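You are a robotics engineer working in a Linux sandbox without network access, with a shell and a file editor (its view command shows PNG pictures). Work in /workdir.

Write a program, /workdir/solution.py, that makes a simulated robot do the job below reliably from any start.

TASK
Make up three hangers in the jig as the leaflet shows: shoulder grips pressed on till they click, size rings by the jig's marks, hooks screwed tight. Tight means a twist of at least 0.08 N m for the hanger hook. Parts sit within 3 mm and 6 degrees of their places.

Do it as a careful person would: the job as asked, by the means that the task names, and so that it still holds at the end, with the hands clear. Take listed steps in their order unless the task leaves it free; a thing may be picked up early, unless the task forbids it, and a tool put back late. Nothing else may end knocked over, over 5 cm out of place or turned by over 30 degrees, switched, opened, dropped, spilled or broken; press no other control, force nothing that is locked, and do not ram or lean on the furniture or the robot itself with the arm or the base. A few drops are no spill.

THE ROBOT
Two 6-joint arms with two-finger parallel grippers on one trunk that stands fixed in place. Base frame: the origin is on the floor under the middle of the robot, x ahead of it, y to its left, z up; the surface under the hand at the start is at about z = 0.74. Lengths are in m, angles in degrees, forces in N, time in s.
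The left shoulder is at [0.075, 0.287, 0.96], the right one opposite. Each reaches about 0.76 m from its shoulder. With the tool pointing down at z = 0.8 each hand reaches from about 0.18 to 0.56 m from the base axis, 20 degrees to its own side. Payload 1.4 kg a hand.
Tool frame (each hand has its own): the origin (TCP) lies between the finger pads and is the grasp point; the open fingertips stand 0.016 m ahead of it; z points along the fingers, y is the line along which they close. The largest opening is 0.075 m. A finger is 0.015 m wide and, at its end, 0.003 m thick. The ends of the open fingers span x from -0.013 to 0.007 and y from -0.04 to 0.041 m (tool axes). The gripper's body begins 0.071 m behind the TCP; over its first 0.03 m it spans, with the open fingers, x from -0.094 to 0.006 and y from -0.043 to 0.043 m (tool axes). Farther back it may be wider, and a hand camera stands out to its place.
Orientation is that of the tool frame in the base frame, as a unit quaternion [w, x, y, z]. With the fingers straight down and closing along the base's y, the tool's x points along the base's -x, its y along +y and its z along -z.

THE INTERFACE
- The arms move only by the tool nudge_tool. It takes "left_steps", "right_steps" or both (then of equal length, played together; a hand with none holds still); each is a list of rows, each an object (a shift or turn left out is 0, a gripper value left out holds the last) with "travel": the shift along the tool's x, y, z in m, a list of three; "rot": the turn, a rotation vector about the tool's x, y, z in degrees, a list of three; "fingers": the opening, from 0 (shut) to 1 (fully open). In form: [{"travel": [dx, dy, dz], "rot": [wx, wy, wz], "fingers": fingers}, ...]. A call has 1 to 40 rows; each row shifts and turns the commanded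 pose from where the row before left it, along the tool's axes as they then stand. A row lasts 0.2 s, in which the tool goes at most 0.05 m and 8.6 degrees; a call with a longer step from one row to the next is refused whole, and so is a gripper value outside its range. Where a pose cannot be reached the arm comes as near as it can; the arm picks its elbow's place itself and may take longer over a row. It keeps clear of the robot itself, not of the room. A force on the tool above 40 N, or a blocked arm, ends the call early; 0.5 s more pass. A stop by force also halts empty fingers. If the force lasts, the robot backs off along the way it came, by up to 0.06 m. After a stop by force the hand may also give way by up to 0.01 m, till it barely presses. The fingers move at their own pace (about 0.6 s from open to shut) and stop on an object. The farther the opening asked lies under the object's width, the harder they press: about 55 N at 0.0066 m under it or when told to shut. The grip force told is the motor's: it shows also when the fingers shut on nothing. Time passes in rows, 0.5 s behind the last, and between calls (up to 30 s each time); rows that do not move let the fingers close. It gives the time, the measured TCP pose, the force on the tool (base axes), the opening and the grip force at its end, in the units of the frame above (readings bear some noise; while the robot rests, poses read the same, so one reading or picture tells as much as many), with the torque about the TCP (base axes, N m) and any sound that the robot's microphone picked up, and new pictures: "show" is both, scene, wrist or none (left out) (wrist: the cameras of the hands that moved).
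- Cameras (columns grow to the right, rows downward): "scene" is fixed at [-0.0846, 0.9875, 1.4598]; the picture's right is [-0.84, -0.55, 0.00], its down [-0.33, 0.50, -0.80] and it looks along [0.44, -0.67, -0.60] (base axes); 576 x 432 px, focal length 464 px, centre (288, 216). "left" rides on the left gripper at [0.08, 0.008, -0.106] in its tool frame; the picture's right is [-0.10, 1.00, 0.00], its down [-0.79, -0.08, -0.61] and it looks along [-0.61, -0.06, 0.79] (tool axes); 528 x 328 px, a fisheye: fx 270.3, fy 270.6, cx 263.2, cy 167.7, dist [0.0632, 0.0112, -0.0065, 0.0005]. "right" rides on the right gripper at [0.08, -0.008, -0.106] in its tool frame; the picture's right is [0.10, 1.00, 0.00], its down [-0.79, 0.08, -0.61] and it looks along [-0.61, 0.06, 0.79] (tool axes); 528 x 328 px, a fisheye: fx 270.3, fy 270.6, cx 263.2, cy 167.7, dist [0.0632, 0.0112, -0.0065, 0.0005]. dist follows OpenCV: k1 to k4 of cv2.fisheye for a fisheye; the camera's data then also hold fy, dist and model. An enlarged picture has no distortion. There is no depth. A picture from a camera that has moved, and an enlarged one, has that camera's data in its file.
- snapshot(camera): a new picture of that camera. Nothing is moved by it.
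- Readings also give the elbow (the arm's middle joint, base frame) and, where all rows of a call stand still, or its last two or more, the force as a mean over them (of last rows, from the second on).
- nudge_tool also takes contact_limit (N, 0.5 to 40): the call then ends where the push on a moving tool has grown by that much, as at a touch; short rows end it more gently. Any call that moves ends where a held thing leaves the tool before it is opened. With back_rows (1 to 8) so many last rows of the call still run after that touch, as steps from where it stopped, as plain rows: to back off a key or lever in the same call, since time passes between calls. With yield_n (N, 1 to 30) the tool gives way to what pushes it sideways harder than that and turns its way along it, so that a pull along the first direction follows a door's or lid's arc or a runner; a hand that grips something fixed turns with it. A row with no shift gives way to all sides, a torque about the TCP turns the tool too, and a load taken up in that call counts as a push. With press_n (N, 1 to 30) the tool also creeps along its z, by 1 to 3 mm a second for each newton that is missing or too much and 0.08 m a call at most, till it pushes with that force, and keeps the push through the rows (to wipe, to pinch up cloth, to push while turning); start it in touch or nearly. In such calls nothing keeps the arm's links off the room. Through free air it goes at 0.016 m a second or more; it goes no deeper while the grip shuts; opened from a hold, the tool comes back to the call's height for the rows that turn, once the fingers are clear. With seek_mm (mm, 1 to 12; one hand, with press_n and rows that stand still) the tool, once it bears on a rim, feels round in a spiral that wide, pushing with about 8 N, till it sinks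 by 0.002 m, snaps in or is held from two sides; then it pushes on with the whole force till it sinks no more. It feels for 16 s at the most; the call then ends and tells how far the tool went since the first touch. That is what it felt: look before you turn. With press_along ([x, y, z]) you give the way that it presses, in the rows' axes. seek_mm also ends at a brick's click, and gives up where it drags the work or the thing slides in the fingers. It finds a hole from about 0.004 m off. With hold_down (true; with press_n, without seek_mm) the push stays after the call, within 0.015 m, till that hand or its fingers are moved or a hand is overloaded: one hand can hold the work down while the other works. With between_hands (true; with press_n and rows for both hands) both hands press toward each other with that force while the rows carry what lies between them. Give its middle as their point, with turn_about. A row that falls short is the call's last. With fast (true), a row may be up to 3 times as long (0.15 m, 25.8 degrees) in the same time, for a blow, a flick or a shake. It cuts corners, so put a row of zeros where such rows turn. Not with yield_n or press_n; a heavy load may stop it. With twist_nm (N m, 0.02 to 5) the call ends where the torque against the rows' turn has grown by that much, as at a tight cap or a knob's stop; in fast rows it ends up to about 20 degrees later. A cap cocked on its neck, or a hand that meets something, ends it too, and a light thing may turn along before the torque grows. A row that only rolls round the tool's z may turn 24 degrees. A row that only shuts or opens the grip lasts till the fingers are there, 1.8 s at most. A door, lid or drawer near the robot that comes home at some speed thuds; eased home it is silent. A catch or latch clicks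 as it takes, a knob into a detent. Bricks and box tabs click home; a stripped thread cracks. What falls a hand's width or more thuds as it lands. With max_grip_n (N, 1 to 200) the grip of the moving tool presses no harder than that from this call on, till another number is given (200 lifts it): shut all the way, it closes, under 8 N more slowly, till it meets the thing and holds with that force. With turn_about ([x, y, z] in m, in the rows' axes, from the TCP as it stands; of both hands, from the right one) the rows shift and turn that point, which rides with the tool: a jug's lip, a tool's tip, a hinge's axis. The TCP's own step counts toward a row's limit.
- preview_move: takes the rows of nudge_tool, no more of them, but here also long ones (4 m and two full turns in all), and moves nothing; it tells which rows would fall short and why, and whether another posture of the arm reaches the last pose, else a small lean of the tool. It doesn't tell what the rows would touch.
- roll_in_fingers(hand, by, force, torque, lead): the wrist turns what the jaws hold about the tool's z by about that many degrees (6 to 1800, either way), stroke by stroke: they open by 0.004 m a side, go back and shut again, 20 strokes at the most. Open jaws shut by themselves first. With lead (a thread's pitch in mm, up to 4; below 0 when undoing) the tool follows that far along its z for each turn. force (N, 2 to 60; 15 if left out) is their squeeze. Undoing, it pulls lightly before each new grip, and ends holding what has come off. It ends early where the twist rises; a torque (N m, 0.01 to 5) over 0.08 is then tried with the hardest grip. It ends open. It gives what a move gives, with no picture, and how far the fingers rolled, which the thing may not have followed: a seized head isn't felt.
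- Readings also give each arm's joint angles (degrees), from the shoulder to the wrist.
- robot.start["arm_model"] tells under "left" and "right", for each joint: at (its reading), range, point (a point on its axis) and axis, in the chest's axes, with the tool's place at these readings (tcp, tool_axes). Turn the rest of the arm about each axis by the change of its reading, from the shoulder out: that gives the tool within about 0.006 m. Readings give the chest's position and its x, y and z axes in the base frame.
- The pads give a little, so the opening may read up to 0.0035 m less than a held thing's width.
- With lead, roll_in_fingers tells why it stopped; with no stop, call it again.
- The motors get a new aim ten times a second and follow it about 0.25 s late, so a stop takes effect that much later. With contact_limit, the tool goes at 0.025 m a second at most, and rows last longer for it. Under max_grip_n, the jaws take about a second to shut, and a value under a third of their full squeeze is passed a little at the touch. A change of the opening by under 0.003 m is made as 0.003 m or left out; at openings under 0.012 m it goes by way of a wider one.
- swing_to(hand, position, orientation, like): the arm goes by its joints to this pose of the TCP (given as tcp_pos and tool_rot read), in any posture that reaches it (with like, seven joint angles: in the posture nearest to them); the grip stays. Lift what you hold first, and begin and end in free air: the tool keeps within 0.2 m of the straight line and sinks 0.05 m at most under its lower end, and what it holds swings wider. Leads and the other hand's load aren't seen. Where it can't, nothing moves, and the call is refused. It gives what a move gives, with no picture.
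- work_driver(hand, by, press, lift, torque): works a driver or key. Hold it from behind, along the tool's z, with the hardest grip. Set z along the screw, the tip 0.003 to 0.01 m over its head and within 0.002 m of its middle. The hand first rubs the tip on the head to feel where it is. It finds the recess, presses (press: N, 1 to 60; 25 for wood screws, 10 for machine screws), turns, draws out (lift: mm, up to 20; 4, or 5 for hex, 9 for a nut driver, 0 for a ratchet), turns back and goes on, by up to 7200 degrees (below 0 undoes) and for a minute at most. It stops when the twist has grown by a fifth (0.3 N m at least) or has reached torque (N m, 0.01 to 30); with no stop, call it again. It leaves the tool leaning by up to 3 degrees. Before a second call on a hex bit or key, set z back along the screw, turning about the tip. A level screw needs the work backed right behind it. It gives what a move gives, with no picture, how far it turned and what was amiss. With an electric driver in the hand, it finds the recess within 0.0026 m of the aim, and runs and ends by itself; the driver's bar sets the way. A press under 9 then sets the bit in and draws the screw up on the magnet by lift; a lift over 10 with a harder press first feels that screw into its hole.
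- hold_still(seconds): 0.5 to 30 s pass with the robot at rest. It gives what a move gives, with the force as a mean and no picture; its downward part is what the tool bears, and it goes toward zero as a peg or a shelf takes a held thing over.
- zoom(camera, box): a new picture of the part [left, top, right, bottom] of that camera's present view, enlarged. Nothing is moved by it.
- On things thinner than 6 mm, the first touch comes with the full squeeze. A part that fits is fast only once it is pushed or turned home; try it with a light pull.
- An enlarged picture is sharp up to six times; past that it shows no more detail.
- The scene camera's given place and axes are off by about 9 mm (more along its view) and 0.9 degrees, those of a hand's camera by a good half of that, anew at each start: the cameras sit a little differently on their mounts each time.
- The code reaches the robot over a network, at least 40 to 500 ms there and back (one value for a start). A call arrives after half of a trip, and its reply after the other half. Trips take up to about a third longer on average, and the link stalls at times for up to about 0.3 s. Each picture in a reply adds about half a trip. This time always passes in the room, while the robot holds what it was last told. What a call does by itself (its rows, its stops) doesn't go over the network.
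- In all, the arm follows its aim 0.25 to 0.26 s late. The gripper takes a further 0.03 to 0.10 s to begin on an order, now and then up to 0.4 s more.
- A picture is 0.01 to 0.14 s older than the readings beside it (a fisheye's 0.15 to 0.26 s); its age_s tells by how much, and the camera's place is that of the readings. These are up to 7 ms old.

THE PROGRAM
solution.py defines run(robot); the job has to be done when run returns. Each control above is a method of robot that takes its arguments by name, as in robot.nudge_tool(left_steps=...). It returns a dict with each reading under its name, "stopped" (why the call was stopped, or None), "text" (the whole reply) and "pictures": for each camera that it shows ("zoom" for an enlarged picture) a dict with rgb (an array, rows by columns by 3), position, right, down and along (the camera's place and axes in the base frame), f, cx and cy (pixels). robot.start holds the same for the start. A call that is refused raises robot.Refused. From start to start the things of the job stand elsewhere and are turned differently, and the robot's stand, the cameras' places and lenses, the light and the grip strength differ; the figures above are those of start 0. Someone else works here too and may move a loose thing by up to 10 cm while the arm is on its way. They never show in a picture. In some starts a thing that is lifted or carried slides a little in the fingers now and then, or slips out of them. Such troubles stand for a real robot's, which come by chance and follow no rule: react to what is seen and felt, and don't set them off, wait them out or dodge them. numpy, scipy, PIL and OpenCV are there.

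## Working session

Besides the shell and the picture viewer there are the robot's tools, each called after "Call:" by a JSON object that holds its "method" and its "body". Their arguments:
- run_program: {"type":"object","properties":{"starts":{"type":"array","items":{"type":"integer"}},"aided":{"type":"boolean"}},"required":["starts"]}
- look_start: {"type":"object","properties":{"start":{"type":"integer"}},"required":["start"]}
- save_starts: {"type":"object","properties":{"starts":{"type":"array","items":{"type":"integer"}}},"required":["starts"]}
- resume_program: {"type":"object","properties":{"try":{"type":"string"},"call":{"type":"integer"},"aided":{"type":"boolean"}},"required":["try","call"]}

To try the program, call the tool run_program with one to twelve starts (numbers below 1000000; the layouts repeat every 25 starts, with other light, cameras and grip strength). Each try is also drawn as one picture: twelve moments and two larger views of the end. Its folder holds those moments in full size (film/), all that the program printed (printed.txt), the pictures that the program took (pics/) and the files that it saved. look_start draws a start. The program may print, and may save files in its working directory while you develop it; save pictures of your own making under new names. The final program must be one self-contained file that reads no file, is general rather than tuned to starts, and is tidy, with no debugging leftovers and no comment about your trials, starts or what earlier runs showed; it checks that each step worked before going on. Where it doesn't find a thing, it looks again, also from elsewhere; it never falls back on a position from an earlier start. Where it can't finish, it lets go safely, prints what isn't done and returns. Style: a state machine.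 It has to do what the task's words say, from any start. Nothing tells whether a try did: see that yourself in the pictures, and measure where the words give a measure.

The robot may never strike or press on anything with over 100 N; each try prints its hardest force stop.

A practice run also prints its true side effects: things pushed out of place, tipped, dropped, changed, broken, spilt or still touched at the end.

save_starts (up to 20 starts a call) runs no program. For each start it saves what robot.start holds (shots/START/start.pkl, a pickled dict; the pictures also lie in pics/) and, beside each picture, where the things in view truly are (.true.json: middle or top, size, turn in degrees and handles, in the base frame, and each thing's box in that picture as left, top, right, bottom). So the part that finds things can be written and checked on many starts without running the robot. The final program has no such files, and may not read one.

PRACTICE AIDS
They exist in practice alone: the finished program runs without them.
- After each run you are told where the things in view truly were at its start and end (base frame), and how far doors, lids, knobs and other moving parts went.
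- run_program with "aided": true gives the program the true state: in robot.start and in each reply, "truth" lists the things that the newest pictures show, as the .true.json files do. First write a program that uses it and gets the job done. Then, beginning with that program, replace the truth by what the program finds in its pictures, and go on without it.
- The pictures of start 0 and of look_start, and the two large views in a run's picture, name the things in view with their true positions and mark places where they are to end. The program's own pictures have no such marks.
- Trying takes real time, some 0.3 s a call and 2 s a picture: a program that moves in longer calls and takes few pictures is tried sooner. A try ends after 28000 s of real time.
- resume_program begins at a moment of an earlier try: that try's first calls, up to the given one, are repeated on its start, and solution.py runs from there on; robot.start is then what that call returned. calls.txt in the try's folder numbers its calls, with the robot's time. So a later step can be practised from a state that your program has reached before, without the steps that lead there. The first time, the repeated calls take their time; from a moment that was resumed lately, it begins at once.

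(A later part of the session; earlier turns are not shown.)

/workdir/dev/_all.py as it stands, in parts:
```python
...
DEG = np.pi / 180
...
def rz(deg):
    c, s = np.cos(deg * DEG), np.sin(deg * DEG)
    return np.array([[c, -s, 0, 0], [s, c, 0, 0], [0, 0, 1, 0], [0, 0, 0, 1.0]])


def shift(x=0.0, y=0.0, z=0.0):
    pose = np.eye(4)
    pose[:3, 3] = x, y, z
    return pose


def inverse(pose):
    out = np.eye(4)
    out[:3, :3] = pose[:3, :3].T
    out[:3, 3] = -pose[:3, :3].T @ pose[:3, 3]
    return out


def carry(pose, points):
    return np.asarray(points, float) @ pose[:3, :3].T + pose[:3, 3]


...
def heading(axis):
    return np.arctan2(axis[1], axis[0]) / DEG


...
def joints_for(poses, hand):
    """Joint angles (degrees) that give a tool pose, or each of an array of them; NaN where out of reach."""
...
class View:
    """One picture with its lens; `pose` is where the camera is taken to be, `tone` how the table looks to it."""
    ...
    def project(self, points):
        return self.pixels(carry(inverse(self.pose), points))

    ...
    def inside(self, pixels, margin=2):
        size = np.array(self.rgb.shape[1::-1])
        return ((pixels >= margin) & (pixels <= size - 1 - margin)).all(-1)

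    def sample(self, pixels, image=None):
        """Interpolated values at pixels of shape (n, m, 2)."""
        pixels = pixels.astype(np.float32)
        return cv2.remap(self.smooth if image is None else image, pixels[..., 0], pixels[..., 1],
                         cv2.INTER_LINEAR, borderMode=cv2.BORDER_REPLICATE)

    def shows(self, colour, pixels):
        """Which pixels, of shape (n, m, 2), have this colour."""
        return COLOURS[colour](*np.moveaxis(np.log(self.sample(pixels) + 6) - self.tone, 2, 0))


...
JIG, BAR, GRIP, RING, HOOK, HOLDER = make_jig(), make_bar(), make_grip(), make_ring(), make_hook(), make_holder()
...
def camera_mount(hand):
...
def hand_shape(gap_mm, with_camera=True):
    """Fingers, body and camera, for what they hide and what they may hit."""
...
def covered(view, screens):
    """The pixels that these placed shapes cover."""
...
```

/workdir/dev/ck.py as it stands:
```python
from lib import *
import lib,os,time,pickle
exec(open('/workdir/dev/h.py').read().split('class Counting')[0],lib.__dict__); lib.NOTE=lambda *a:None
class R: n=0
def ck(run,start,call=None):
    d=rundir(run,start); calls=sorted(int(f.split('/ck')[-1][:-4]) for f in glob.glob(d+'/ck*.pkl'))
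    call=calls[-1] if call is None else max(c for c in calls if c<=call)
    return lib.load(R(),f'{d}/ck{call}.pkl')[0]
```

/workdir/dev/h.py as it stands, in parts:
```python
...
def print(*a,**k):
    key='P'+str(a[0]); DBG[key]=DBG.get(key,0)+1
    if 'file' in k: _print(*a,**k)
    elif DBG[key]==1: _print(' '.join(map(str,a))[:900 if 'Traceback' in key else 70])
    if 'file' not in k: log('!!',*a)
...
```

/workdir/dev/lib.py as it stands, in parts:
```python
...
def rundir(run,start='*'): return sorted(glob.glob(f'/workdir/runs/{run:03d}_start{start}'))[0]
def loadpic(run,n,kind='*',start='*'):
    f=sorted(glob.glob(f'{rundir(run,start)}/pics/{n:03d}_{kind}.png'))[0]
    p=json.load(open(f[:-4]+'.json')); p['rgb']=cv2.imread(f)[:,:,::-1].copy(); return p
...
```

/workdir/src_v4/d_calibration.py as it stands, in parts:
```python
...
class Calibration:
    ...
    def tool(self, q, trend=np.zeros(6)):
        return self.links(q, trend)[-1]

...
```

View /workdir/m.png

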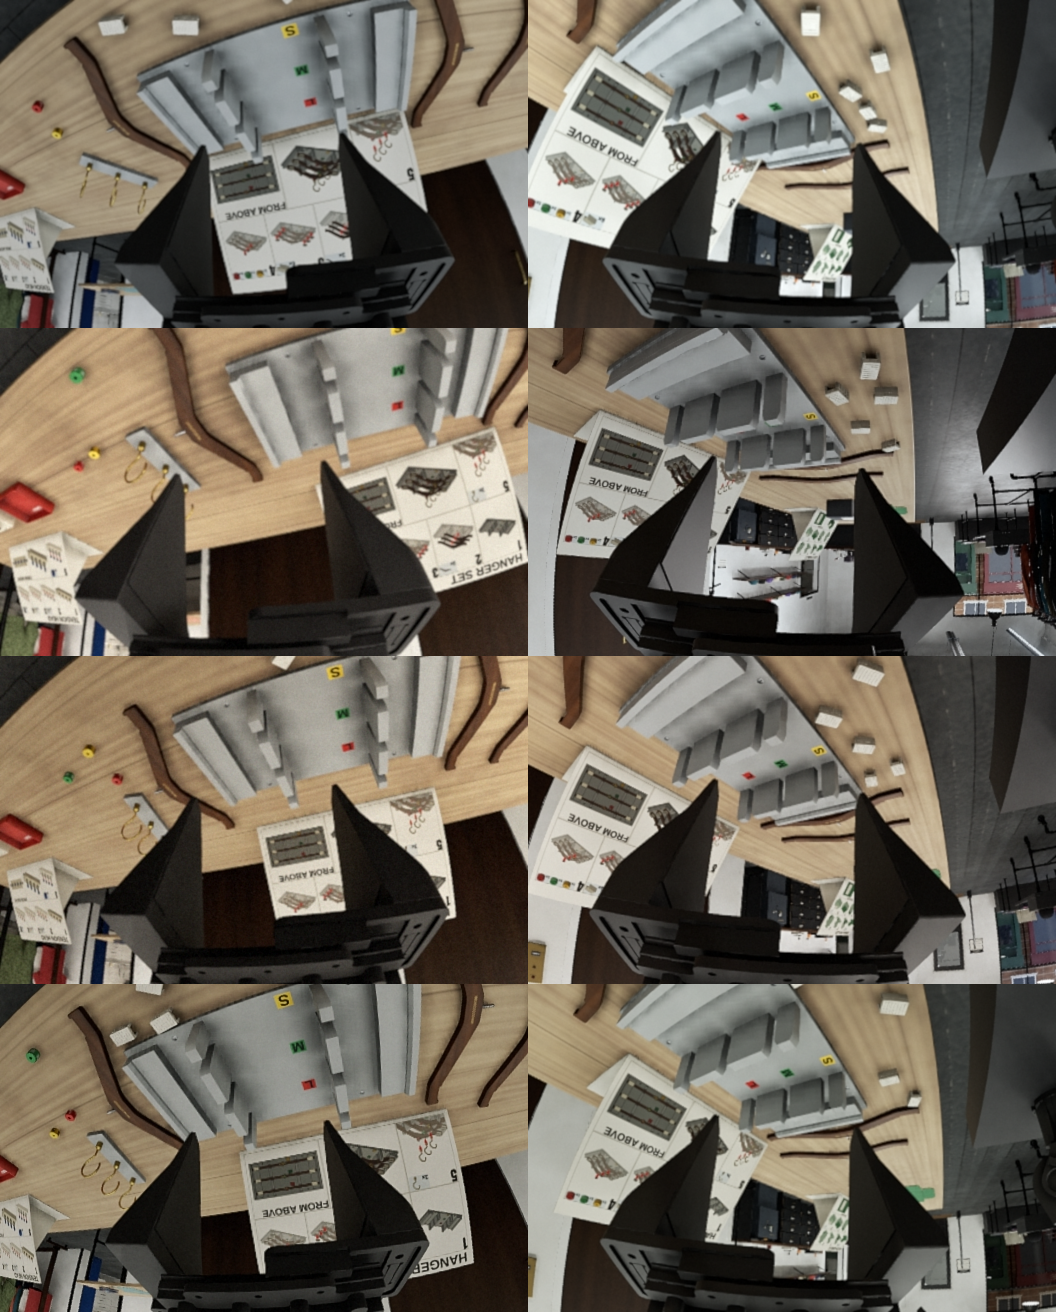

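```bash
cd /workdir/dev && cat ../src/d_calibration.py && grep -n "def prism_shape" -A6 ../src/*.py && cat > t141.py <<'E'
from ck import *
import itertools
W,H,LEAN=0.2125,0.26,22
def board(across,up): return np.stack(np.broadcast_arrays(up*np.sin(LEAN*DEG),across,up*np.cos(LEAN*DEG)),-1)
al=np.linspace(-W+.01,W-.01,30); ups=np.linspace(.02,.2,12)
INS=np.vstack([board(al,0.008+0*al)]+[board(s*(W-.008)+0*ups,ups) for s in(1,-1)])
OUT=np.vstack([np.c_[-0.012+0*al,al,0*al]]+[board(s*(W+.012)+0*ups,ups) for s in(1,-1)])
POSES=np.array([shift(x,y)@rz(t) for x in np.arange(.11,.33,.01) for y in np.arange(-.1,.101,.01) for t in range(-12,13,3)])
def scores(view,screens,jig):
    hid=covered(view,screens).astype(np.float32); tot=0
    for pts,sg in((INS,1),(OUT,-1)):
        P=jig.pose@POSES
        px=view.project(pts@P[:,:3,:3].transpose(0,2,1)+P[:,None,:3,3])
        seen=view.inside(px)&(view.sample(px,hid)<.5)
        tot=tot+sg*(seen*(view.shows('pale',px)-.5)).sum(1)
    return tot
if __name__=='__main__':
  ims=[]
  todo=[(44,s) for s in range(60,72)]+[(42,s) for s in (38,39,40,41,42,43,44,51,52,54,56,59)]
  for run,s in todo:
    d=rundir(run,s); calls=sorted(int(f.split('/ck')[-1][:-4]) for f in glob.glob(d+'/ck*.pkl'))
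    job=ck(run,s,calls[1]); cell=job.cell; tot=0; vs=[]; bests=[]
    for arm in cell.arms:
        fs=[f for f in sorted(glob.glob(f'{d}/pics/*_{arm.hand}.png')) if 0<int(os.path.basename(f)[:3])<=calls[1]]
        p=loadpic(run,int(os.path.basename(fs[-1])[:3]),arm.hand,s); v=View(p,arm.tone)
        q=joints_for(v.pose@inverse(camera_mount(arm.hand)),arm.hand); tool=arm.model.tool(q); v.pose=tool@arm.camera
        sc=scores(v,[(hand_shape(75,False),tool),(JIG,cell.jig.pose)],cell.jig); tot=tot+sc; vs.append(v); bests.append(POSES[sc.argmax()])
    b=POSES[tot.argmax()]; g=cell.jig.pose@b
    print(run,s,s%25,'jig',cell.jig.pose[:2,3].round(3),'best',*[f'({p[0,3]:.2f} {p[1,3]:.2f} {heading(p[:3,0]):.0f})' for p in bests+[b]],'base',g[:2,3].round(3),round(heading(g[:3,0])),tot.max())
    row=[]
    for v in vs:
        im=v.rgb[:,:,::-1].copy(); c=board(np.array([-W,W,W,-W]),np.array([0,0,H,H]))
        for a,b_ in zip(c,np.roll(c,1,0)):
            cv2.polylines(im,[v.project(carry(g,np.linspace(a,b_,15))).round().astype(np.int32)],False,(0,0,255),1)
        row.append(im)
    ims.append(np.hstack(row))
  for k in range(2):
    part=ims[12*k:12*k+12]
    cv2.imwrite(f'/workdir/m{k}.png',cv2.resize(np.vstack([np.hstack(part[i:i+2]) for i in range(0,12,2)]),None,fx=.75,fy=.75,interpolation=cv2.INTER_AREA))
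E
time python3 t141.py
```

```text
# ---------------------------------------------------------------- where an arm truly is

class Calibration:
    """A Kalman filter for the gap between an arm's joint readings and its true pose.

    The rows of the state are, per joint: offset, backlash, sag per N m, play under gravity;
    then as steps in mm and degrees: the base's error, the tool's error, and a local error
    that fades as the arm moves on.
    """
    MEAN = np.array([[0, 0, 0, 2.5, 0, 0], [-0.1, -0.07, 0, 0, -0.07, -0.07], [0, 0, 0, 0.6, 0, 0],
                     [0, 0, 0, 0.35, 0, 0], [0] * 6, [0] * 6, [0] * 6], float)
    DOUBT = np.array([[1.5, 1.5, 1.5, 2, 3, 3], [0.05] * 6, [0, 0.08, 0.08, 0.4, 0.3, 0], [0, 0, 0, 0.25, 0.08, 0],
                      [25, 25, 8, 0.8, 0.8, 2], [1, 1, 1, 0.4, 0.4, 0.4], [0.7, 0.7, 0.7, 0.1, 0.1, 0.1]])
    PICTURE_NOISE = np.array([0.15, 0.15, 0.15, 0.03, 0.03, 0.03]) * MM_DEG
    FADE = 40.0

    def __init__(self, hand):
        self.hand, self.state = hand, self.MEAN.copy()
        self.covariance = np.diag(self.DOUBT.ravel() ** 2)

    def _terms(self, q, trend):
        torques = gravity_torques(q, self.hand)
        return np.array([np.ones(6), trend, torques, np.tanh(torques / 0.05)])

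    def base_error(self):
        base = shift(*arm_base(self.hand))
        return base @ from_step(self.state[4] * MM_DEG) @ inverse(base)

    def _tool_error(self):
        return from_step((self.state[5] + self.state[6]) * MM_DEG)

    def _joint_error(self, q, trend):
        return (self.state[:4] * self._terms(q, trend)).sum(0)

    def links(self, q, trend=np.zeros(6)):
        base = self.base_error()
        links = [base @ link for link in link_poses(q + self._joint_error(q, trend), self.hand)]
        return links[:-1] + [links[-1] @ self._tool_error()]

    def tool(self, q, trend=np.zeros(6)):
        return self.links(q, trend)[-1]

    def rough_joints(self, poses):
        """Readings for an array of tool poses, to within a degree."""
        return joints_for(inverse(self.base_error()) @ poses @ inverse(self._tool_error()), self.hand) - self.state[0]

    def joints(self, pose, trend=np.zeros(6)):
        """The readings at which the tool has this pose; NaN where it is out of reach."""
        q = self.rough_joints(pose)
        return q + self.state[0] - self._joint_error(q, trend)

    def sensitivity(self, q, trend):
        """The tool's step per unit of each entry of the state."""
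        true = q + self._joint_error(q, trend)
        tool = forward(true, self.hand)
        per_joint = np.kron(np.eye(2), tool[:3, :3].T) @ jacobian(true, self.hand)
        per_base = step_map(inverse(tool) @ shift(*arm_base(self.hand))) * MM_DEG
        return np.hstack([per_joint * term for term in self._terms(q, trend)] + [per_base] + [np.diag(MM_DEG)] * 2)

    def fade(self, travel):
        keep = np.r_[np.ones(36), np.full(6, np.exp(-travel / self.FADE))]
        self.state = self.state * keep.reshape(7, 6)
        self.covariance = self.covariance * np.outer(keep, keep) + np.diag((1 - keep ** 2) * self.DOUBT.ravel() ** 2)

    def _seen_from(self, q, trend, pose):
        to_thing = step_map(inverse(pose) @ self.tool(q, trend))
        slope = -to_thing @ self.sensitivity(q, trend)
        return slope, slope @ self.covariance @ slope.T + to_thing @ np.diag(self.PICTURE_NOISE ** 2) @ to_thing.T

    def doubt(self, q, trend, pose):
        """Covariance of where a thing at this pose will seem to be, in the thing's axes."""
        return self._seen_from(q, trend, pose)[1]

    def learn(self, q, trend, pose, fit, own_doubt):
        """Takes in a fit of a thing that has this pose to within a doubt of its own."""
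        slope, doubt = self._seen_from(q, trend, pose)
        doubt = doubt + own_doubt
        gain = self.covariance @ slope.T @ np.linalg.inv(doubt)
        self.state = self.state + (gain @ step_between(pose, fit.pose)).reshape(7, 6)
        self.covariance = self.covariance - gain @ (doubt - fit.covariance) @ gain.T
../src/c_parts.py:84:def prism_shape(corners):
../src/c_parts.py-85-    return Shape([corners], prism_edges(corners), 10 * MM)
../src/c_parts.py-86-
../src/c_parts.py-87-
../src/c_parts.py-88-LIMBS = {1: prism_shape(block(-38, 38, -45, 45, 40, 290)), 2: prism_shape(block(-92, 25, -42, 42, -20, 250)),
../src/c_parts.py-89-         3: prism_shape(block(-40, 40, -42, 42, -20, 105))}
../src/c_parts.py-90-Traceback (most recent call last):
  File "/workdir/dev/t141.py", line 25, in <module>
    p=loadpic(run,int(os.path.basename(fs[-1])[:3]),arm.hand,s); v=View(p,arm.tone)
                                       ~~^^^^
IndexError: list index out of range

real	0m0.873s
user	0m0.948s
sys	0m0.087s
```

```bash
cd /workdir/dev && head -12 ../runs/044_start60/log.txt; sed -i 's/job=ck(run,s,calls\[1\])/last=[c for c in calls if c>=15][0]; job=ck(run,s,last)/; s/<=calls\[1\]\]/<=last]/' t141.py; time python3 t141.py
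```

```text
WAKE call 0 cpu 0 [the bar of the far hanger] 
SLIP plan ['grip', 1, 0.2864714076020772]
CHOOSE call 6 cpu 1 [the bar of the far hanger] 
LOCATE call 6 cpu 1 [the bar of the far hanger] 
  o1 c10 l jig 0.85/700/0.98/2 | 4.3 2.7 -15.7 -0.4 4.3 -0.3
  o2 c11 l jig 0.85/700/0.98/4 | 0.0 -0.0 -15.7 -0.4 4.3 0.0
  o3 c17 r jig 0.82/700/0.90/2 | 11.3 2.6 -18.2 -1.9 3.4 -2.4
  o4 c18 r jig 0.85/700/0.94/4 | 19.3 -29.8 -18.0 -1.8 3.4 -2.1
CHOOSE call 18 cpu 9 [the bar of the far hanger] 
SURVEY call 18 cpu 9 [the bar of the far hanger] 
  o5 c21 r jig 0.87/700/0.97/6 | 2.6 1.8 -8.9 -1.1 0.1 0.4
  o6 c23 r holder 0.48/369/0.00/9 BAD | -12.7 5.6 -0.5 0.0 -0.3 4.2Traceback (most recent call last):
  File "/workdir/dev/t141.py", line 25, in <module>
    p=loadpic(run,int(os.path.basename(fs[-1])[:3]),arm.hand,s); v=View(p,arm.tone)
                                       ~~^^^^
IndexError: list index out of range

real	0m0.582s
user	0m0.732s
sys	0m0.052s
```

```bash
cd /workdir/dev && sed -i 's/<=last\]/<=last+3]/' t141.py; time python3 t141.py
```

```text
44 60 10 jig [0.46 0.22] best (0.14 -0.00 0) (0.14 -0.01 3) (0.14 -0.01 3) base [0.6  0.21] 3 58.0
44 61 11 jig [0.47 0.23] best (0.20 -0.02 6) (0.20 -0.06 6) (0.20 -0.06 6) base [0.67 0.15] 1 58.5
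44 62 12 jig [0.46 0.37] best (0.21 0.06 9) (0.21 0.07 6) (0.21 0.07 6) base [0.67 0.45] 7 66.0
44 63 13 jig [0.53 0.23] best (0.21 -0.00 6) (0.21 0.01 3) (0.21 -0.00 3) base [0.74 0.24] 6 72.0
44 64 14 jig [0.41 0.22] best (0.22 -0.05 3) (0.21 -0.05 0) (0.22 -0.05 0) base [0.63 0.16] -1 57.5
44 65 15 jig [0.46 0.28] best (0.24 0.01 0) (0.25 0.01 0) (0.25 0.01 0) base [0.7 0.3] 2 78.0
44 66 16 jig [0.41 0.28] best (0.23 -0.02 0) (0.22 -0.02 0) (0.23 -0.02 0) base [0.64 0.27] 2 81.0
44 67 17 jig [0.41 0.23] best (0.21 0.01 -6) (0.20 0.01 -6) (0.20 0.01 -6) base [0.61 0.25] -6 70.0
44 68 18 jig [0.44 0.22] best (0.19 0.07 0) (0.18 0.07 -3) (0.19 0.07 0) base [0.63 0.3 ] 1 71.0
44 69 19 jig [0.47 0.28] best (0.19 -0.06 3) (0.19 -0.05 0) (0.19 -0.06 3) base [0.66 0.21] 2 73.0
44 70 20 jig [0.48 0.21] best (0.20 0.01 3) (0.20 -0.01 6) (0.20 0.01 3) base [0.68 0.22] 2 76.0
44 71 21 jig [0.48 0.33] best (0.20 -0.07 0) (0.21 -0.07 -3) (0.20 -0.07 0) base [0.68 0.26] 1 79.5
42 38 13 jig [0.53 0.23] best (0.21 -0.00 6) (0.21 -0.00 3) (0.21 -0.00 6) base [0.74 0.24] 9 72.5
42 39 14 jig [0.41 0.22] best (0.22 -0.06 3) (0.21 -0.05 3) (0.22 -0.05 0) base [0.63 0.16] -1 56.5
42 40 15 jig [0.46 0.28] best (0.25 0.01 0) (0.25 0.01 0) (0.25 0.01 0) base [0.7 0.3] 2 79.5
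42 41 16 jig [0.41 0.28] best (0.23 -0.02 0) (0.23 -0.02 -3) (0.23 -0.02 0) base [0.64 0.27] 2 78.5
42 42 17 jig [0.41 0.23] best (0.21 0.01 -6) (0.20 -0.00 -3) (0.21 0.01 -6) base [0.62 0.25] -5 78.0
42 43 18 jig [0.44 0.22] best (0.19 0.07 0) (0.19 0.06 0) (0.19 0.07 0) base [0.63 0.3 ] 1 76.0
42 44 19 jig [0.47 0.27] best (0.19 -0.06 3) (0.19 -0.05 0) (0.19 -0.06 3) base [0.66 0.21] 1 73.5
42 51 1 jig [0.59 0.07] best (0.21 -0.04 3) (0.21 -0.03 0) (0.21 -0.03 0) base [0.8  0.05] 2 69.0
42 52 2 jig [0.45 0.34] best (0.22 0.03 6) (0.21 0.04 6) (0.21 0.04 3) base [0.66 0.39] 4 75.0
42 54 4 jig [0.4  0.23] best (0.24 -0.03 -3) (0.23 -0.03 -6) (0.23 -0.03 -3) base [0.63 0.21] -1 75.5
42 56 6 jig [0.47 0.23] best (0.21 0.03 -3) (0.20 0.03 -3) (0.21 0.03 -3) base [0.68 0.26] -3 72.5
42 59 9 jig [0.59 0.18] best (0.20 0.01 -6) (0.21 0.01 -9) (0.21 0.01 -9) base [0.8  0.19] -9 67.5
real	0m6.263s
user	0m5.954s
sys	0m0.740s
```

View /workdir/m0.png

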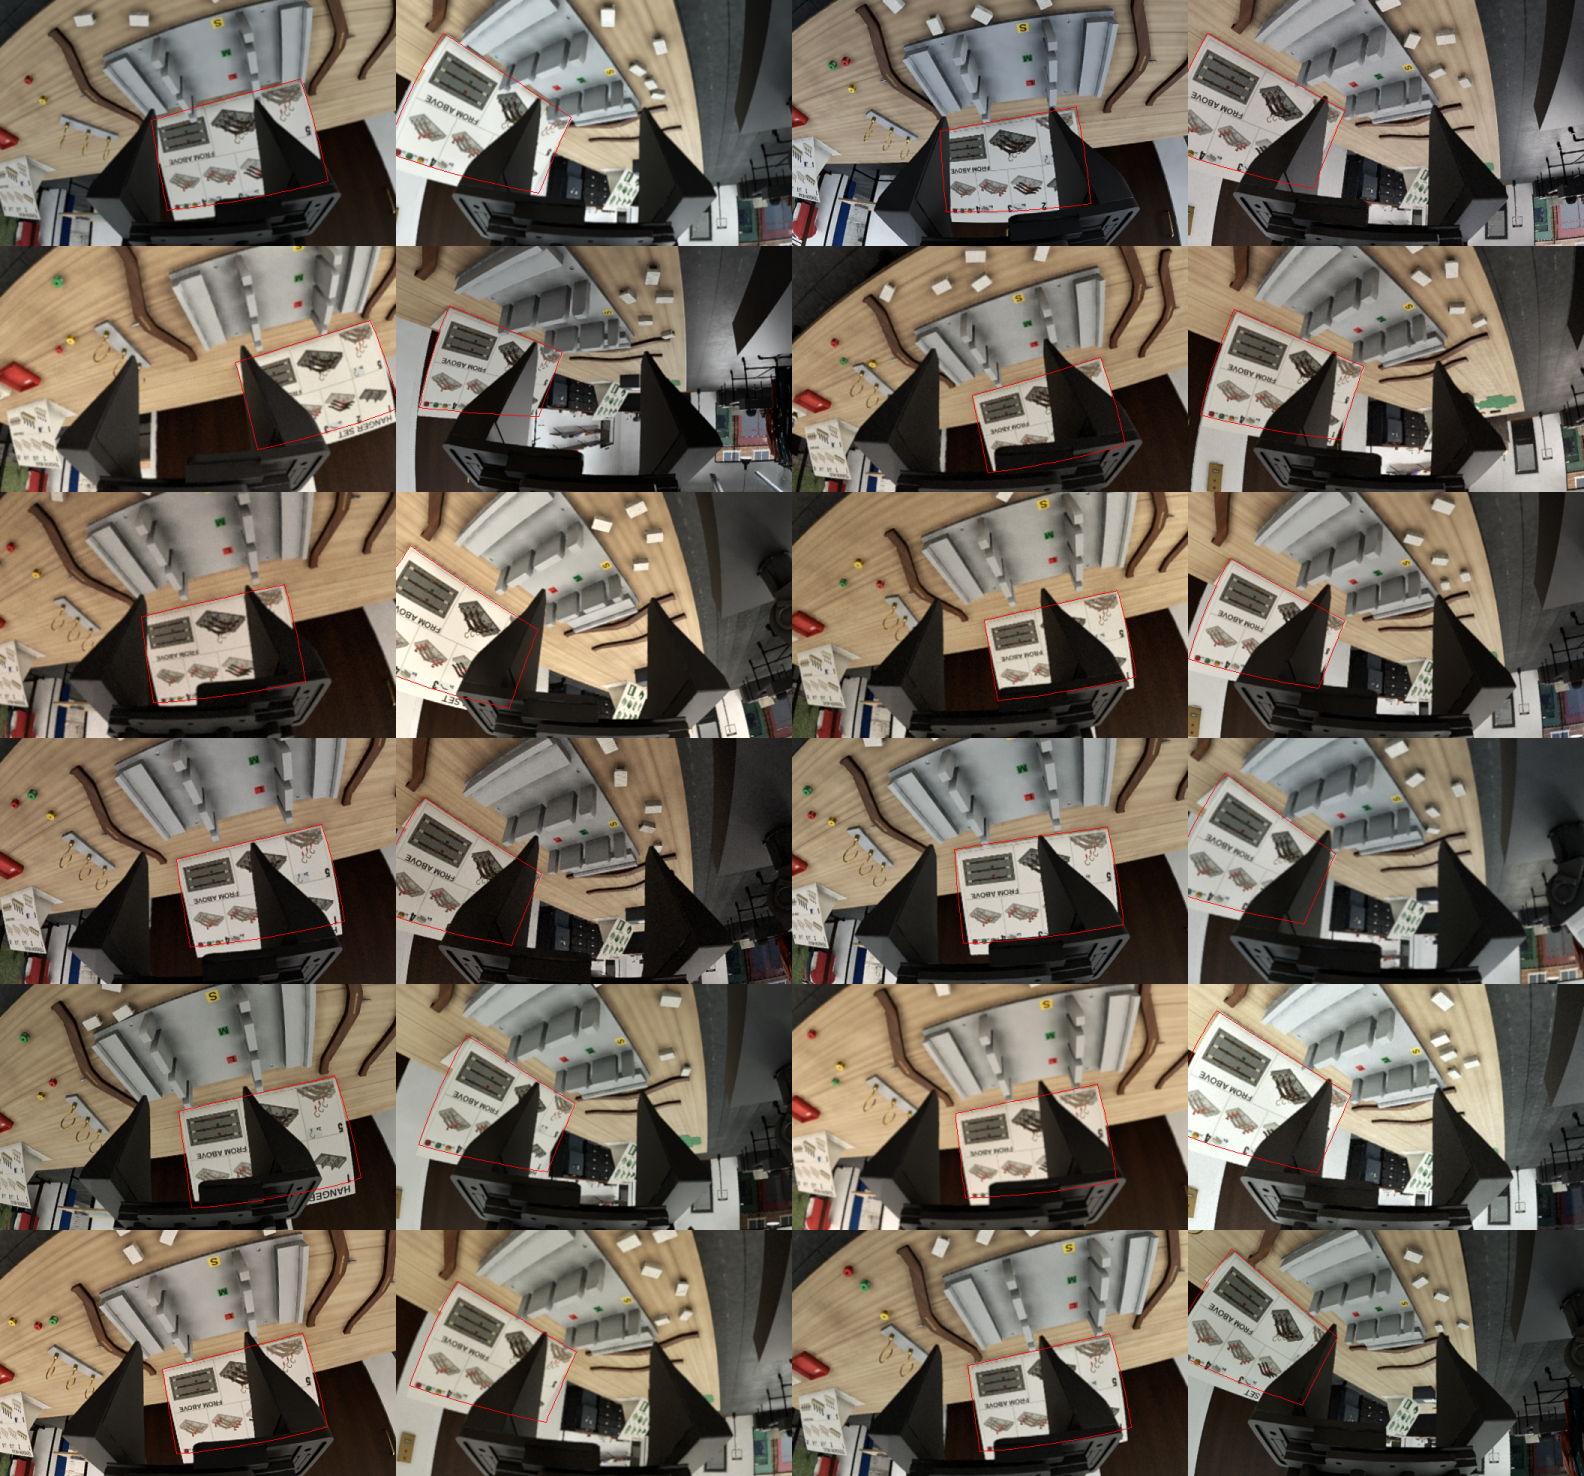

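```bash
cd /workdir/dev && cat > t142.py <<'E'
from t141 import *
import t141
data=[]
for run,s in [(44,s) for s in range(60,72)]:
    d=rundir(run,s); calls=sorted(int(f.split('/ck')[-1][:-4]) for f in glob.glob(d+'/ck*.pkl'))
    last=[c for c in calls if c>=15][0]; cell=ck(run,s,last).cell; vs=[]
    for arm in cell.arms:
        fs=[f for f in sorted(glob.glob(f'{d}/pics/*_{arm.hand}.png')) if 0<int(os.path.basename(f)[:3])<=last+3]
        v=View(loadpic(run,int(os.path.basename(fs[-1])[:3]),arm.hand,s),arm.tone)
        q=joints_for(v.pose@inverse(camera_mount(arm.hand)),arm.hand); tool=arm.model.tool(q); v.pose=tool@arm.camera
        vs.append((v,[(hand_shape(75,False),tool),(JIG,cell.jig.pose)],cell.jig))
    data.append(vs)
for W in (.2,.205,.21):
  out=[]
  for L in (12,16,20,24,28):
    t141.LEAN=L; al=np.linspace(-W+.01,W-.01,30); ups=np.linspace(.02,.28,16)
    t141.INS=np.vstack([board(al,0.008+0*al)]+[board(s*(W-.006)+0*ups,ups) for s in(1,-1)])
    t141.OUT=np.vstack([np.c_[-0.008+0*al,al,0*al]]+[board(s*(W+.006)+0*ups,ups) for s in(1,-1)])
    out.append(sum(sum(scores(*v) for v in vs).max() for vs in data))
  print(W,out)
E
python3 t142.py; cat ../src/h_planning.py
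```

```text
0.2 [np.float64(698.0), np.float64(707.0), np.float64(711.0), np.float64(707.5), np.float64(711.0)]
0.205 [np.float64(718.0), np.float64(747.5), np.float64(758.5), np.float64(751.0), np.float64(720.0)]
0.21 [np.float64(709.0), np.float64(737.5), np.float64(773.0), np.float64(819.5), np.float64(823.0)]


# ---------------------------------------------------------------- grasps

FINGER_TIP = np.array([(6.7, 0, 16), (-2.4, 0, 16), (-11.8, 0, 7.5), (-19.1, 0, -2.2), (7.3, 0, -12)]) * MM
PAD = np.array([-2, 0, 4]) * MM
HOVER, FINGER_ROOM = 34 * MM, 16 * MM
# A tool pose in the thing's frame, the width between the pads, and how unwelcome the grasp is
# for carrying the thing and for setting it in its place.
Grasp = collections.namedtuple('Grasp', 'pose width carrying setting')


def pinch(azimuth, tilt, tip_height, short=0.0):
    """A tool pose whose fingertips end at this height, with their pads about the z axis or short of it."""
    pose = aimed(0, tilt)
    pad = carry(pose, [1.5 * MM, 0, 11 * MM])
    return rz(azimuth) @ shift(-pad[0] - short, 0, tip_height - carry(pose, FINGER_TIP)[:, 2].min()) @ pose


def stud_pinch(azimuth, tilt):
    """A grasp of a lying bar's stud, with the fingers just clear of the wood. In the bar's frame."""
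    pose = pinch(azimuth, tilt, 1.2 * MM)
    tip = carry(pose, FINGER_TIP)
    low = np.vstack([np.linspace(a, b, 20) for a, b in itertools.combinations(tip, 2)])
    nearest = low[low[:, 2] < 13 * MM, 0].max()
    return inverse(BAR_LYING) @ shift(BAR_LYING[0, 3] - BAR_HEIGHT - 3.5 * MM - nearest) @ pose


def wood_pinch(y, z, slope, tilt):
    """A grasp across a lying bar at (y, z) in mm, leaning along the wood's slope. In the bar's frame."""
    middle = carry(BAR_LYING, np.array([0, y, z]) * MM)
    return inverse(BAR_LYING) @ shift(*middle[:2]) @ pinch(90 + slope, tilt, 2 * MM)


def side_pinch(shape, azimuth, tilt):
    """A grasp of a small part about its middle that serves when it has tumbled over."""
    return shift(*shape.middle) @ aimed(azimuth, tilt) @ shift(-1.5 * MM, 0, -13 * MM)


def lying_pinch(stance, angle, radius, turn, tilt):
    """A grasp of a lying hook with the very tips of the fingers, along the loop's radius that has this angle.

    About the loop's middle it spans the whole loop; out at the loop's radius it pinches the wire. In the hook's frame.
    """
    along = ry(-angle)[:3, 0]
    middle = carry(stance, [0, 0, LOOP_HEIGHT] + along * radius)
    return inverse(stance) @ shift(*middle[:2]) @ pinch(heading(stance[:3, :3] @ along) + turn, tilt, 0.0)


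def loop_span(azimuth, tilt, slope):
    """A grasp across a hook's whole loop, with the pads on a diameter that has this slope."""
    return shift(z=LOOP_HEIGHT) @ ry(-slope) @ aimed(azimuth, tilt) @ shift(*-PAD)


def loop_pinch(azimuth, tilt):
    """A grasp of a hook's wire from both faces of the loop, pointing at the loop's middle."""
    return shift(z=LOOP_HEIGHT) @ aimed(azimuth, tilt) @ shift(z=-LOOP_RADIUS) @ shift(*-PAD)


GRASPS = {
    'bar': [Grasp(stud_pinch(azimuth, tilt), 5 * MM, (tilt / 60) ** 2, ((tilt + 32) / 18) ** 2)
            for azimuth in (0, 180) for tilt in (-32, -26, -20, -10, 0, 15, 30)] +
           [Grasp(pinch(azimuth, tilt, BAR_HEIGHT + 4 * MM), 5 * MM, (tilt / 70) ** 2, 0.0)
            for azimuth in range(0, 360, 30) for tilt in (0, 15, 30, 45)] +
           [Grasp(wood_pinch(side * y, z, side * slope + turn, tilt), width * MM, (tilt / 60) ** 2 + y / 200, np.inf)
            for y, z, slope, width in ((45, 48.5, -23, 26), (105, 23, -23, 23.5), (155, 9.5, 0, 19))
            for side in (-1, 1) for turn in (0, 180) for tilt in (0, 18, 36)],
    'grip': [Grasp(pinch(azimuth, tilt, tip * MM), width * MM, (tilt / 60) ** 2, (tilt / 60) ** 2)
             for azimuth, tip, width in ((0, 9.5, 32), (90, 5, 20.5), (180, 9.5, 32), (270, 5, 20.5))
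             for tilt in range(-20, 59, 6)] +
            [Grasp(pinch(azimuth, tilt, 9.5 * MM, 7 * MM), 32 * MM, 1.0, 1.0)
             for azimuth in (0, 180) for tilt in (46, 49, 52, 55)] +
            [Grasp(side_pinch(GRIP, azimuth, tilt), width * MM, 1.0, 1.0)
             for azimuth, width in ((0, 32), (90, 20.5), (180, 32), (270, 20.5)) for tilt in range(60, 181, 30)],
    'ring': [Grasp(pinch(azimuth, tilt, 3 * MM), 19.5 * MM, (tilt / 60) ** 2, (tilt / 60) ** 2)
             for azimuth in range(0, 360, 20) for tilt in range(-18, 46, 9)] +
            [Grasp(side_pinch(RING, 0, tilt), 19.5 * MM, 1.0, 1.0) for tilt in (60, 75, 90, 105, 120)],
    'hook': [Grasp(loop_span(azimuth, tilt, slope), 47.5 * MM, (tilt / 90) ** 2, (tilt / 70) ** 2)
             for azimuth in (-90, 90) for tilt in range(-10, 61, 10) for slope in (0, 20, 40)] +
            [Grasp(loop_pinch(azimuth, tilt), 3.5 * MM, (tilt / 90) ** 2, (tilt / 70) ** 2 + 0.3)
             for azimuth in (0, 180) for tilt in range(-10, 61, 10)] +
            [Grasp(lying_pinch(stance, angle, 0.0, turn, tilt), 47.5 * MM, 1.0, ((34 - abs(tilt)) / 15) ** 2)
             for stance in HOOK_LYING for turn in (-90, 90) for angle in (0, 25) for tilt in (-34, -27, -10, 10, 30)] +
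            [Grasp(lying_pinch(stance, angle, LOOP_RADIUS, turn, tilt), 3.5 * MM, 1.5, np.inf)
             for stance in HOOK_LYING for turn in (-90, 90) for angle in range(60, 181, 30) for tilt in (0, 20, 40)],
}


def backed(tools, distance):
    """Tool poses drawn back as steeply upward as the pads allow."""
    closing, out = tools[..., :3, 1], np.array(tools)
    out[..., :3, 3] += unit([0, 0, 1] - closing[..., 2:] * closing) * distance
    return out


# ---------------------------------------------------------------- where parts go

# A pose for a part, the thing that it is set on there (None for the table), and how unwelcome it is to wait there.
Spot = collections.namedtuple('Spot', 'pose anchor cost')
# How a part is set on, in mm over its spot: it hovers, is lined up for its entry within a tolerance (mm, degrees),
# and is lowered to a depth; below a limit it is in. Then the heights at which it is let go and comes to rest,
# and how far the fingers open.
Fitting = collections.namedtuple('Fitting', 'hover entry tolerance depth limit release rest room')
FITTINGS = {'bar': Fitting(36, 20, (1, 1, 1, 0.5, 1, 0.5), -3, 5, 0, 0, 16),
            'grip': Fitting(19.1, 8.6, (0.5, 0.5, 1, 1.5, 1.5, 1), 3, 6.5, 4.5, 1.5, 6),
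            'ring': Fitting(35.5, 25, (0.25, 0.25, 1, 2, 2, 20), 13, 19, 13, 0, 16),
            'hook': Fitting(21.5, 11, (0.25, 0.25, 1, 1, 1, 10), 2, 7.5, 4, 4, 16)}
# How a part may wait on the table between two grasps, and how unwelcome that is.
STANCES = {'bar': [(BAR_LYING, 0.0), (UPRIGHT, 0.3)], 'grip': [(UPRIGHT, 0.0)], 'ring': [(UPRIGHT, 0.0)],
           'hook': [(UPRIGHT, 0.8)]}
REGRASP_COST, MOST_SPOTS = 1.0, 1500


def table_spots(cell, thing, stances, margin=16 * MM):
    """A sample of the spots on the table at which the thing is clear of all else."""
    low, size, step = np.array([-0.245, -0.62]), np.array([0.5, 1.26]), 4 * MM
    free = np.pad(np.ones((size / step).astype(int) - 2, np.uint8), 1)
    for shape, pose in cell.obstacles([thing]):
        for solid in shape.solids:
            cells = (carry(inverse(cell.jig.pose) @ pose, solid.corners)[:, :2] - low) / step
            cv2.fillConvexPoly(free, cv2.convexHull(cells[:, ::-1].round().astype(np.int32)), 0)
    room = cv2.distanceTransform(free, cv2.DIST_L2, 3) * step
    places, choices = np.mgrid[-0.21:0.2:0.03, -0.57:0.58:0.03].reshape(2, -1).T, []
    for (stance, cost), turn in itertools.product(stances, range(0, 360, 15)):
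        pose = rz(turn) @ stance
        cells = ((places[:, None] + carry(pose, thing.shape.points[::7])[:, :2] - low) / step).round().astype(int)
        cells = cells.clip(0, np.array(free.shape) - 1)
        choices += [(place, pose, cost + 0.3 * margin / least)
                    for place, least in zip(places, room[cells[..., 0], cells[..., 1]].min(1)) if least > margin]
    choices = [choices[k] for k in cell.random.permutation(len(choices))[:MOST_SPOTS]]
    return [Spot(cell.jig.pose @ shift(*place) @ pose, None, cost) for place, pose, cost in choices]


def waiting_spots(cell, thing):
    """Where a part can wait between two grasps: on the table, or a hook on a bare peg of the holder."""
    stances = STANCES[thing.kind]
    if not any(stance is thing.stance for stance, _ in stances):
        stances = stances + [(thing.stance, 0.0)]
    pegs = [Spot(raised(foot, PEG_HEIGHT - THREAD_DEPTH - HOLDER_HEIGHT) @ rz(turn), holder, 0.3)
            for holder in cell.of_kind('holder') for foot in peg_feet(holder) for turn in range(0, 360, 15)
            if thing.kind == 'hook' and part_at(cell, 'hook', foot) in (None, thing)]
    return table_spots(cell, thing, stances) + pegs


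def spots_as_held(cell, thing):
    """Spots on the table for a load just as it hangs in the fingers."""
    return table_spots(cell, thing, [(resting(thing.shape, thing.pose), 0.0)])


def tipping_spots(cell, thing):
    """Spots on the table at which a tumbled part, once let go, falls a quarter turn nearer to upright."""
    up = thing.pose[:3, 2]
    axis = unit(np.cross(up, [0, 0, 1])) if abs(up[2]) < 0.5 else thing.pose[:3, 1]
    return table_spots(cell, thing, [(resting(thing.shape, from_step(np.r_[0, 0, 0, axis * 73 * DEG]) @ thing.pose), 0.0)])


def release_pose(kind, spot):
    return raised(spot.pose, FITTINGS[kind].release * MM) if spot.anchor else spot.pose


# ---------------------------------------------------------------- choosing arm and grasp

Transfer = collections.namedtuple('Transfer', 'thing arm grasp spot final')
HAND_CORNERS = Solid(hand_shape(40).corners).corners


def tool_costs(arm, tools):
    """The strain of working at each of an array of tool poses; infinite where the table is in the way."""
    heights = tools[..., 2, :3] @ HAND_CORNERS.T + tools[..., 2, 3:]
    heights -= np.where(HAND_CORNERS[:, 2] < -0.03, 6 * MM, -3 * MM)
    costs = np.maximum(*(strain(arm.model.rough_joints(backed(tools, height))) for height in (0, HOVER)))
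    return np.where(heights.min(-1) > TABLE, costs, np.inf)


def hand_is_free(cell, arm, tool, gap, thing, margin=2.5 * MM):
    postures = [arm.model.joints(backed(tool, height)) for height in (2.5 * MM, HOVER)]
    return np.isfinite(postures).all() and all(cell.rooms(arm, q, gap, [thing], True).min() > margin for q in postures)


def cheapest_route(costs, carrying, waiting, goal_count):
    """The best chain of up to three (pose, grasp, pose) links from the first pose to one of the next `goal_count`."""
    at_pose, steps, best = np.r_[0.0, np.full(len(costs) - 1, np.inf)], [], (np.inf, [])
    for _ in range(3):
        taking = at_pose[:, None] + costs
        leaving = taking.min(0) + carrying + costs
        ending = leaving[1:1 + goal_count]
        steps.append((taking.argmin(0), leaving.argmin(1)))
        if ending.min() < best[0]:
            goal, grasp = np.unravel_index(ending.argmin(), ending.shape)
            links = [(steps[-1][0][grasp], grasp, goal + 1)]
            for origins, grasps in steps[-2::-1]:
                grasp = grasps[links[0][0]]
                links.insert(0, (origins[grasp], grasp, links[0][0]))
            best = (ending.min(), links)
        at_pose = leaving.min(1) + waiting
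    return best


def plan_route(cell, thing, goals, stops, failed):
    """The cost and the first transfer of the easiest way to bring a thing to one of the goals, by way of stops."""
    spots = [Spot(thing.pose, None, 0.0)] + goals + stops
    poses = np.array([release_pose(thing.kind, spot) for spot in spots])
    waiting = np.array([np.inf] * (1 + len(goals)) + [stop.cost + REGRASP_COST for stop in stops])
    choices = list(itertools.product(cell.arms, GRASPS[thing.kind]))
    carrying, setting = np.array([(grasp.carrying, grasp.setting) for _, grasp in choices]).T
    costs = np.stack([tool_costs(arm, poses @ grasp.pose) for arm, grasp in choices], 1)
    for old in failed:
        costs[0] += [old.thing is thing and old.arm is arm
                     and np.linalg.norm(step_between(old.grasp.pose, grasp.pose)[3:]) < 15 * DEG for arm, grasp in choices]
    costs += np.where([[spot.anchor is not None] for spot in spots], setting, 0)
    checked = set()
    for _ in range(400):
        cost, links = cheapest_route(costs, carrying, waiting, len(goals))
        for at, choice in {(at, choice) for start, choice, end in links for at in (start, end)} - checked:
            checked.add((at, choice))
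            arm, grasp = choices[choice]
            room = FITTINGS[thing.kind].room * MM if spots[at].anchor else FINGER_ROOM
            if not hand_is_free(cell, arm, poses[at] @ grasp.pose, grasp.width + room, thing):
                costs[at, choice] = np.inf
        if links and all(np.isfinite(costs[[start, end], choice]).all() for start, choice, end in links):
            return cost, Transfer(thing, *choices[links[0][1]], spots[links[0][2]], len(links) == 1)
        if not links:
            break
    return np.inf, None


def next_transfer(cell, things, goals, failed):
    """Which of these things to move next toward the goals, and how; grasps like those that failed cost more."""
    for regrasp, most in ((False, 1.6), (True, np.inf)):
        routes = [plan_route(cell, thing, goals, waiting_spots(cell, thing) if regrasp else [], failed)
                  for thing in things]
        cost, transfer = min(routes, key=lambda route: route[0])
        if cost < most:
            return transfer
    for thing in [thing for thing in things if thing.kind in ('grip', 'ring') and thing.stance is not UPRIGHT]:
        _, transfer = plan_route(cell, thing, tipping_spots(cell, thing), spots_as_held(cell, thing), failed)
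        if transfer:
            return transfer._replace(final=False)
    raise Trouble(f'no arm can bring a {things[0].kind} to its place', things[0])


def spot_for_load(cell, arm, spots):
    """The spot, of these, that suits the load best as it sits in the fingers; None if the arm can reach none."""
    thing = arm.load
    tools = np.array([release_pose(thing.kind, spot) for spot in spots]).reshape(-1, 4, 4) @ inverse(arm.hold)
    for k in cheapest(tool_costs(arm, tools) + [spot.cost for spot in spots], 100):
        if hand_is_free(cell, arm, raised(tools[k], 2 * MM), arm.gap, thing, 0.0):
            return spots[k]
    return None
```

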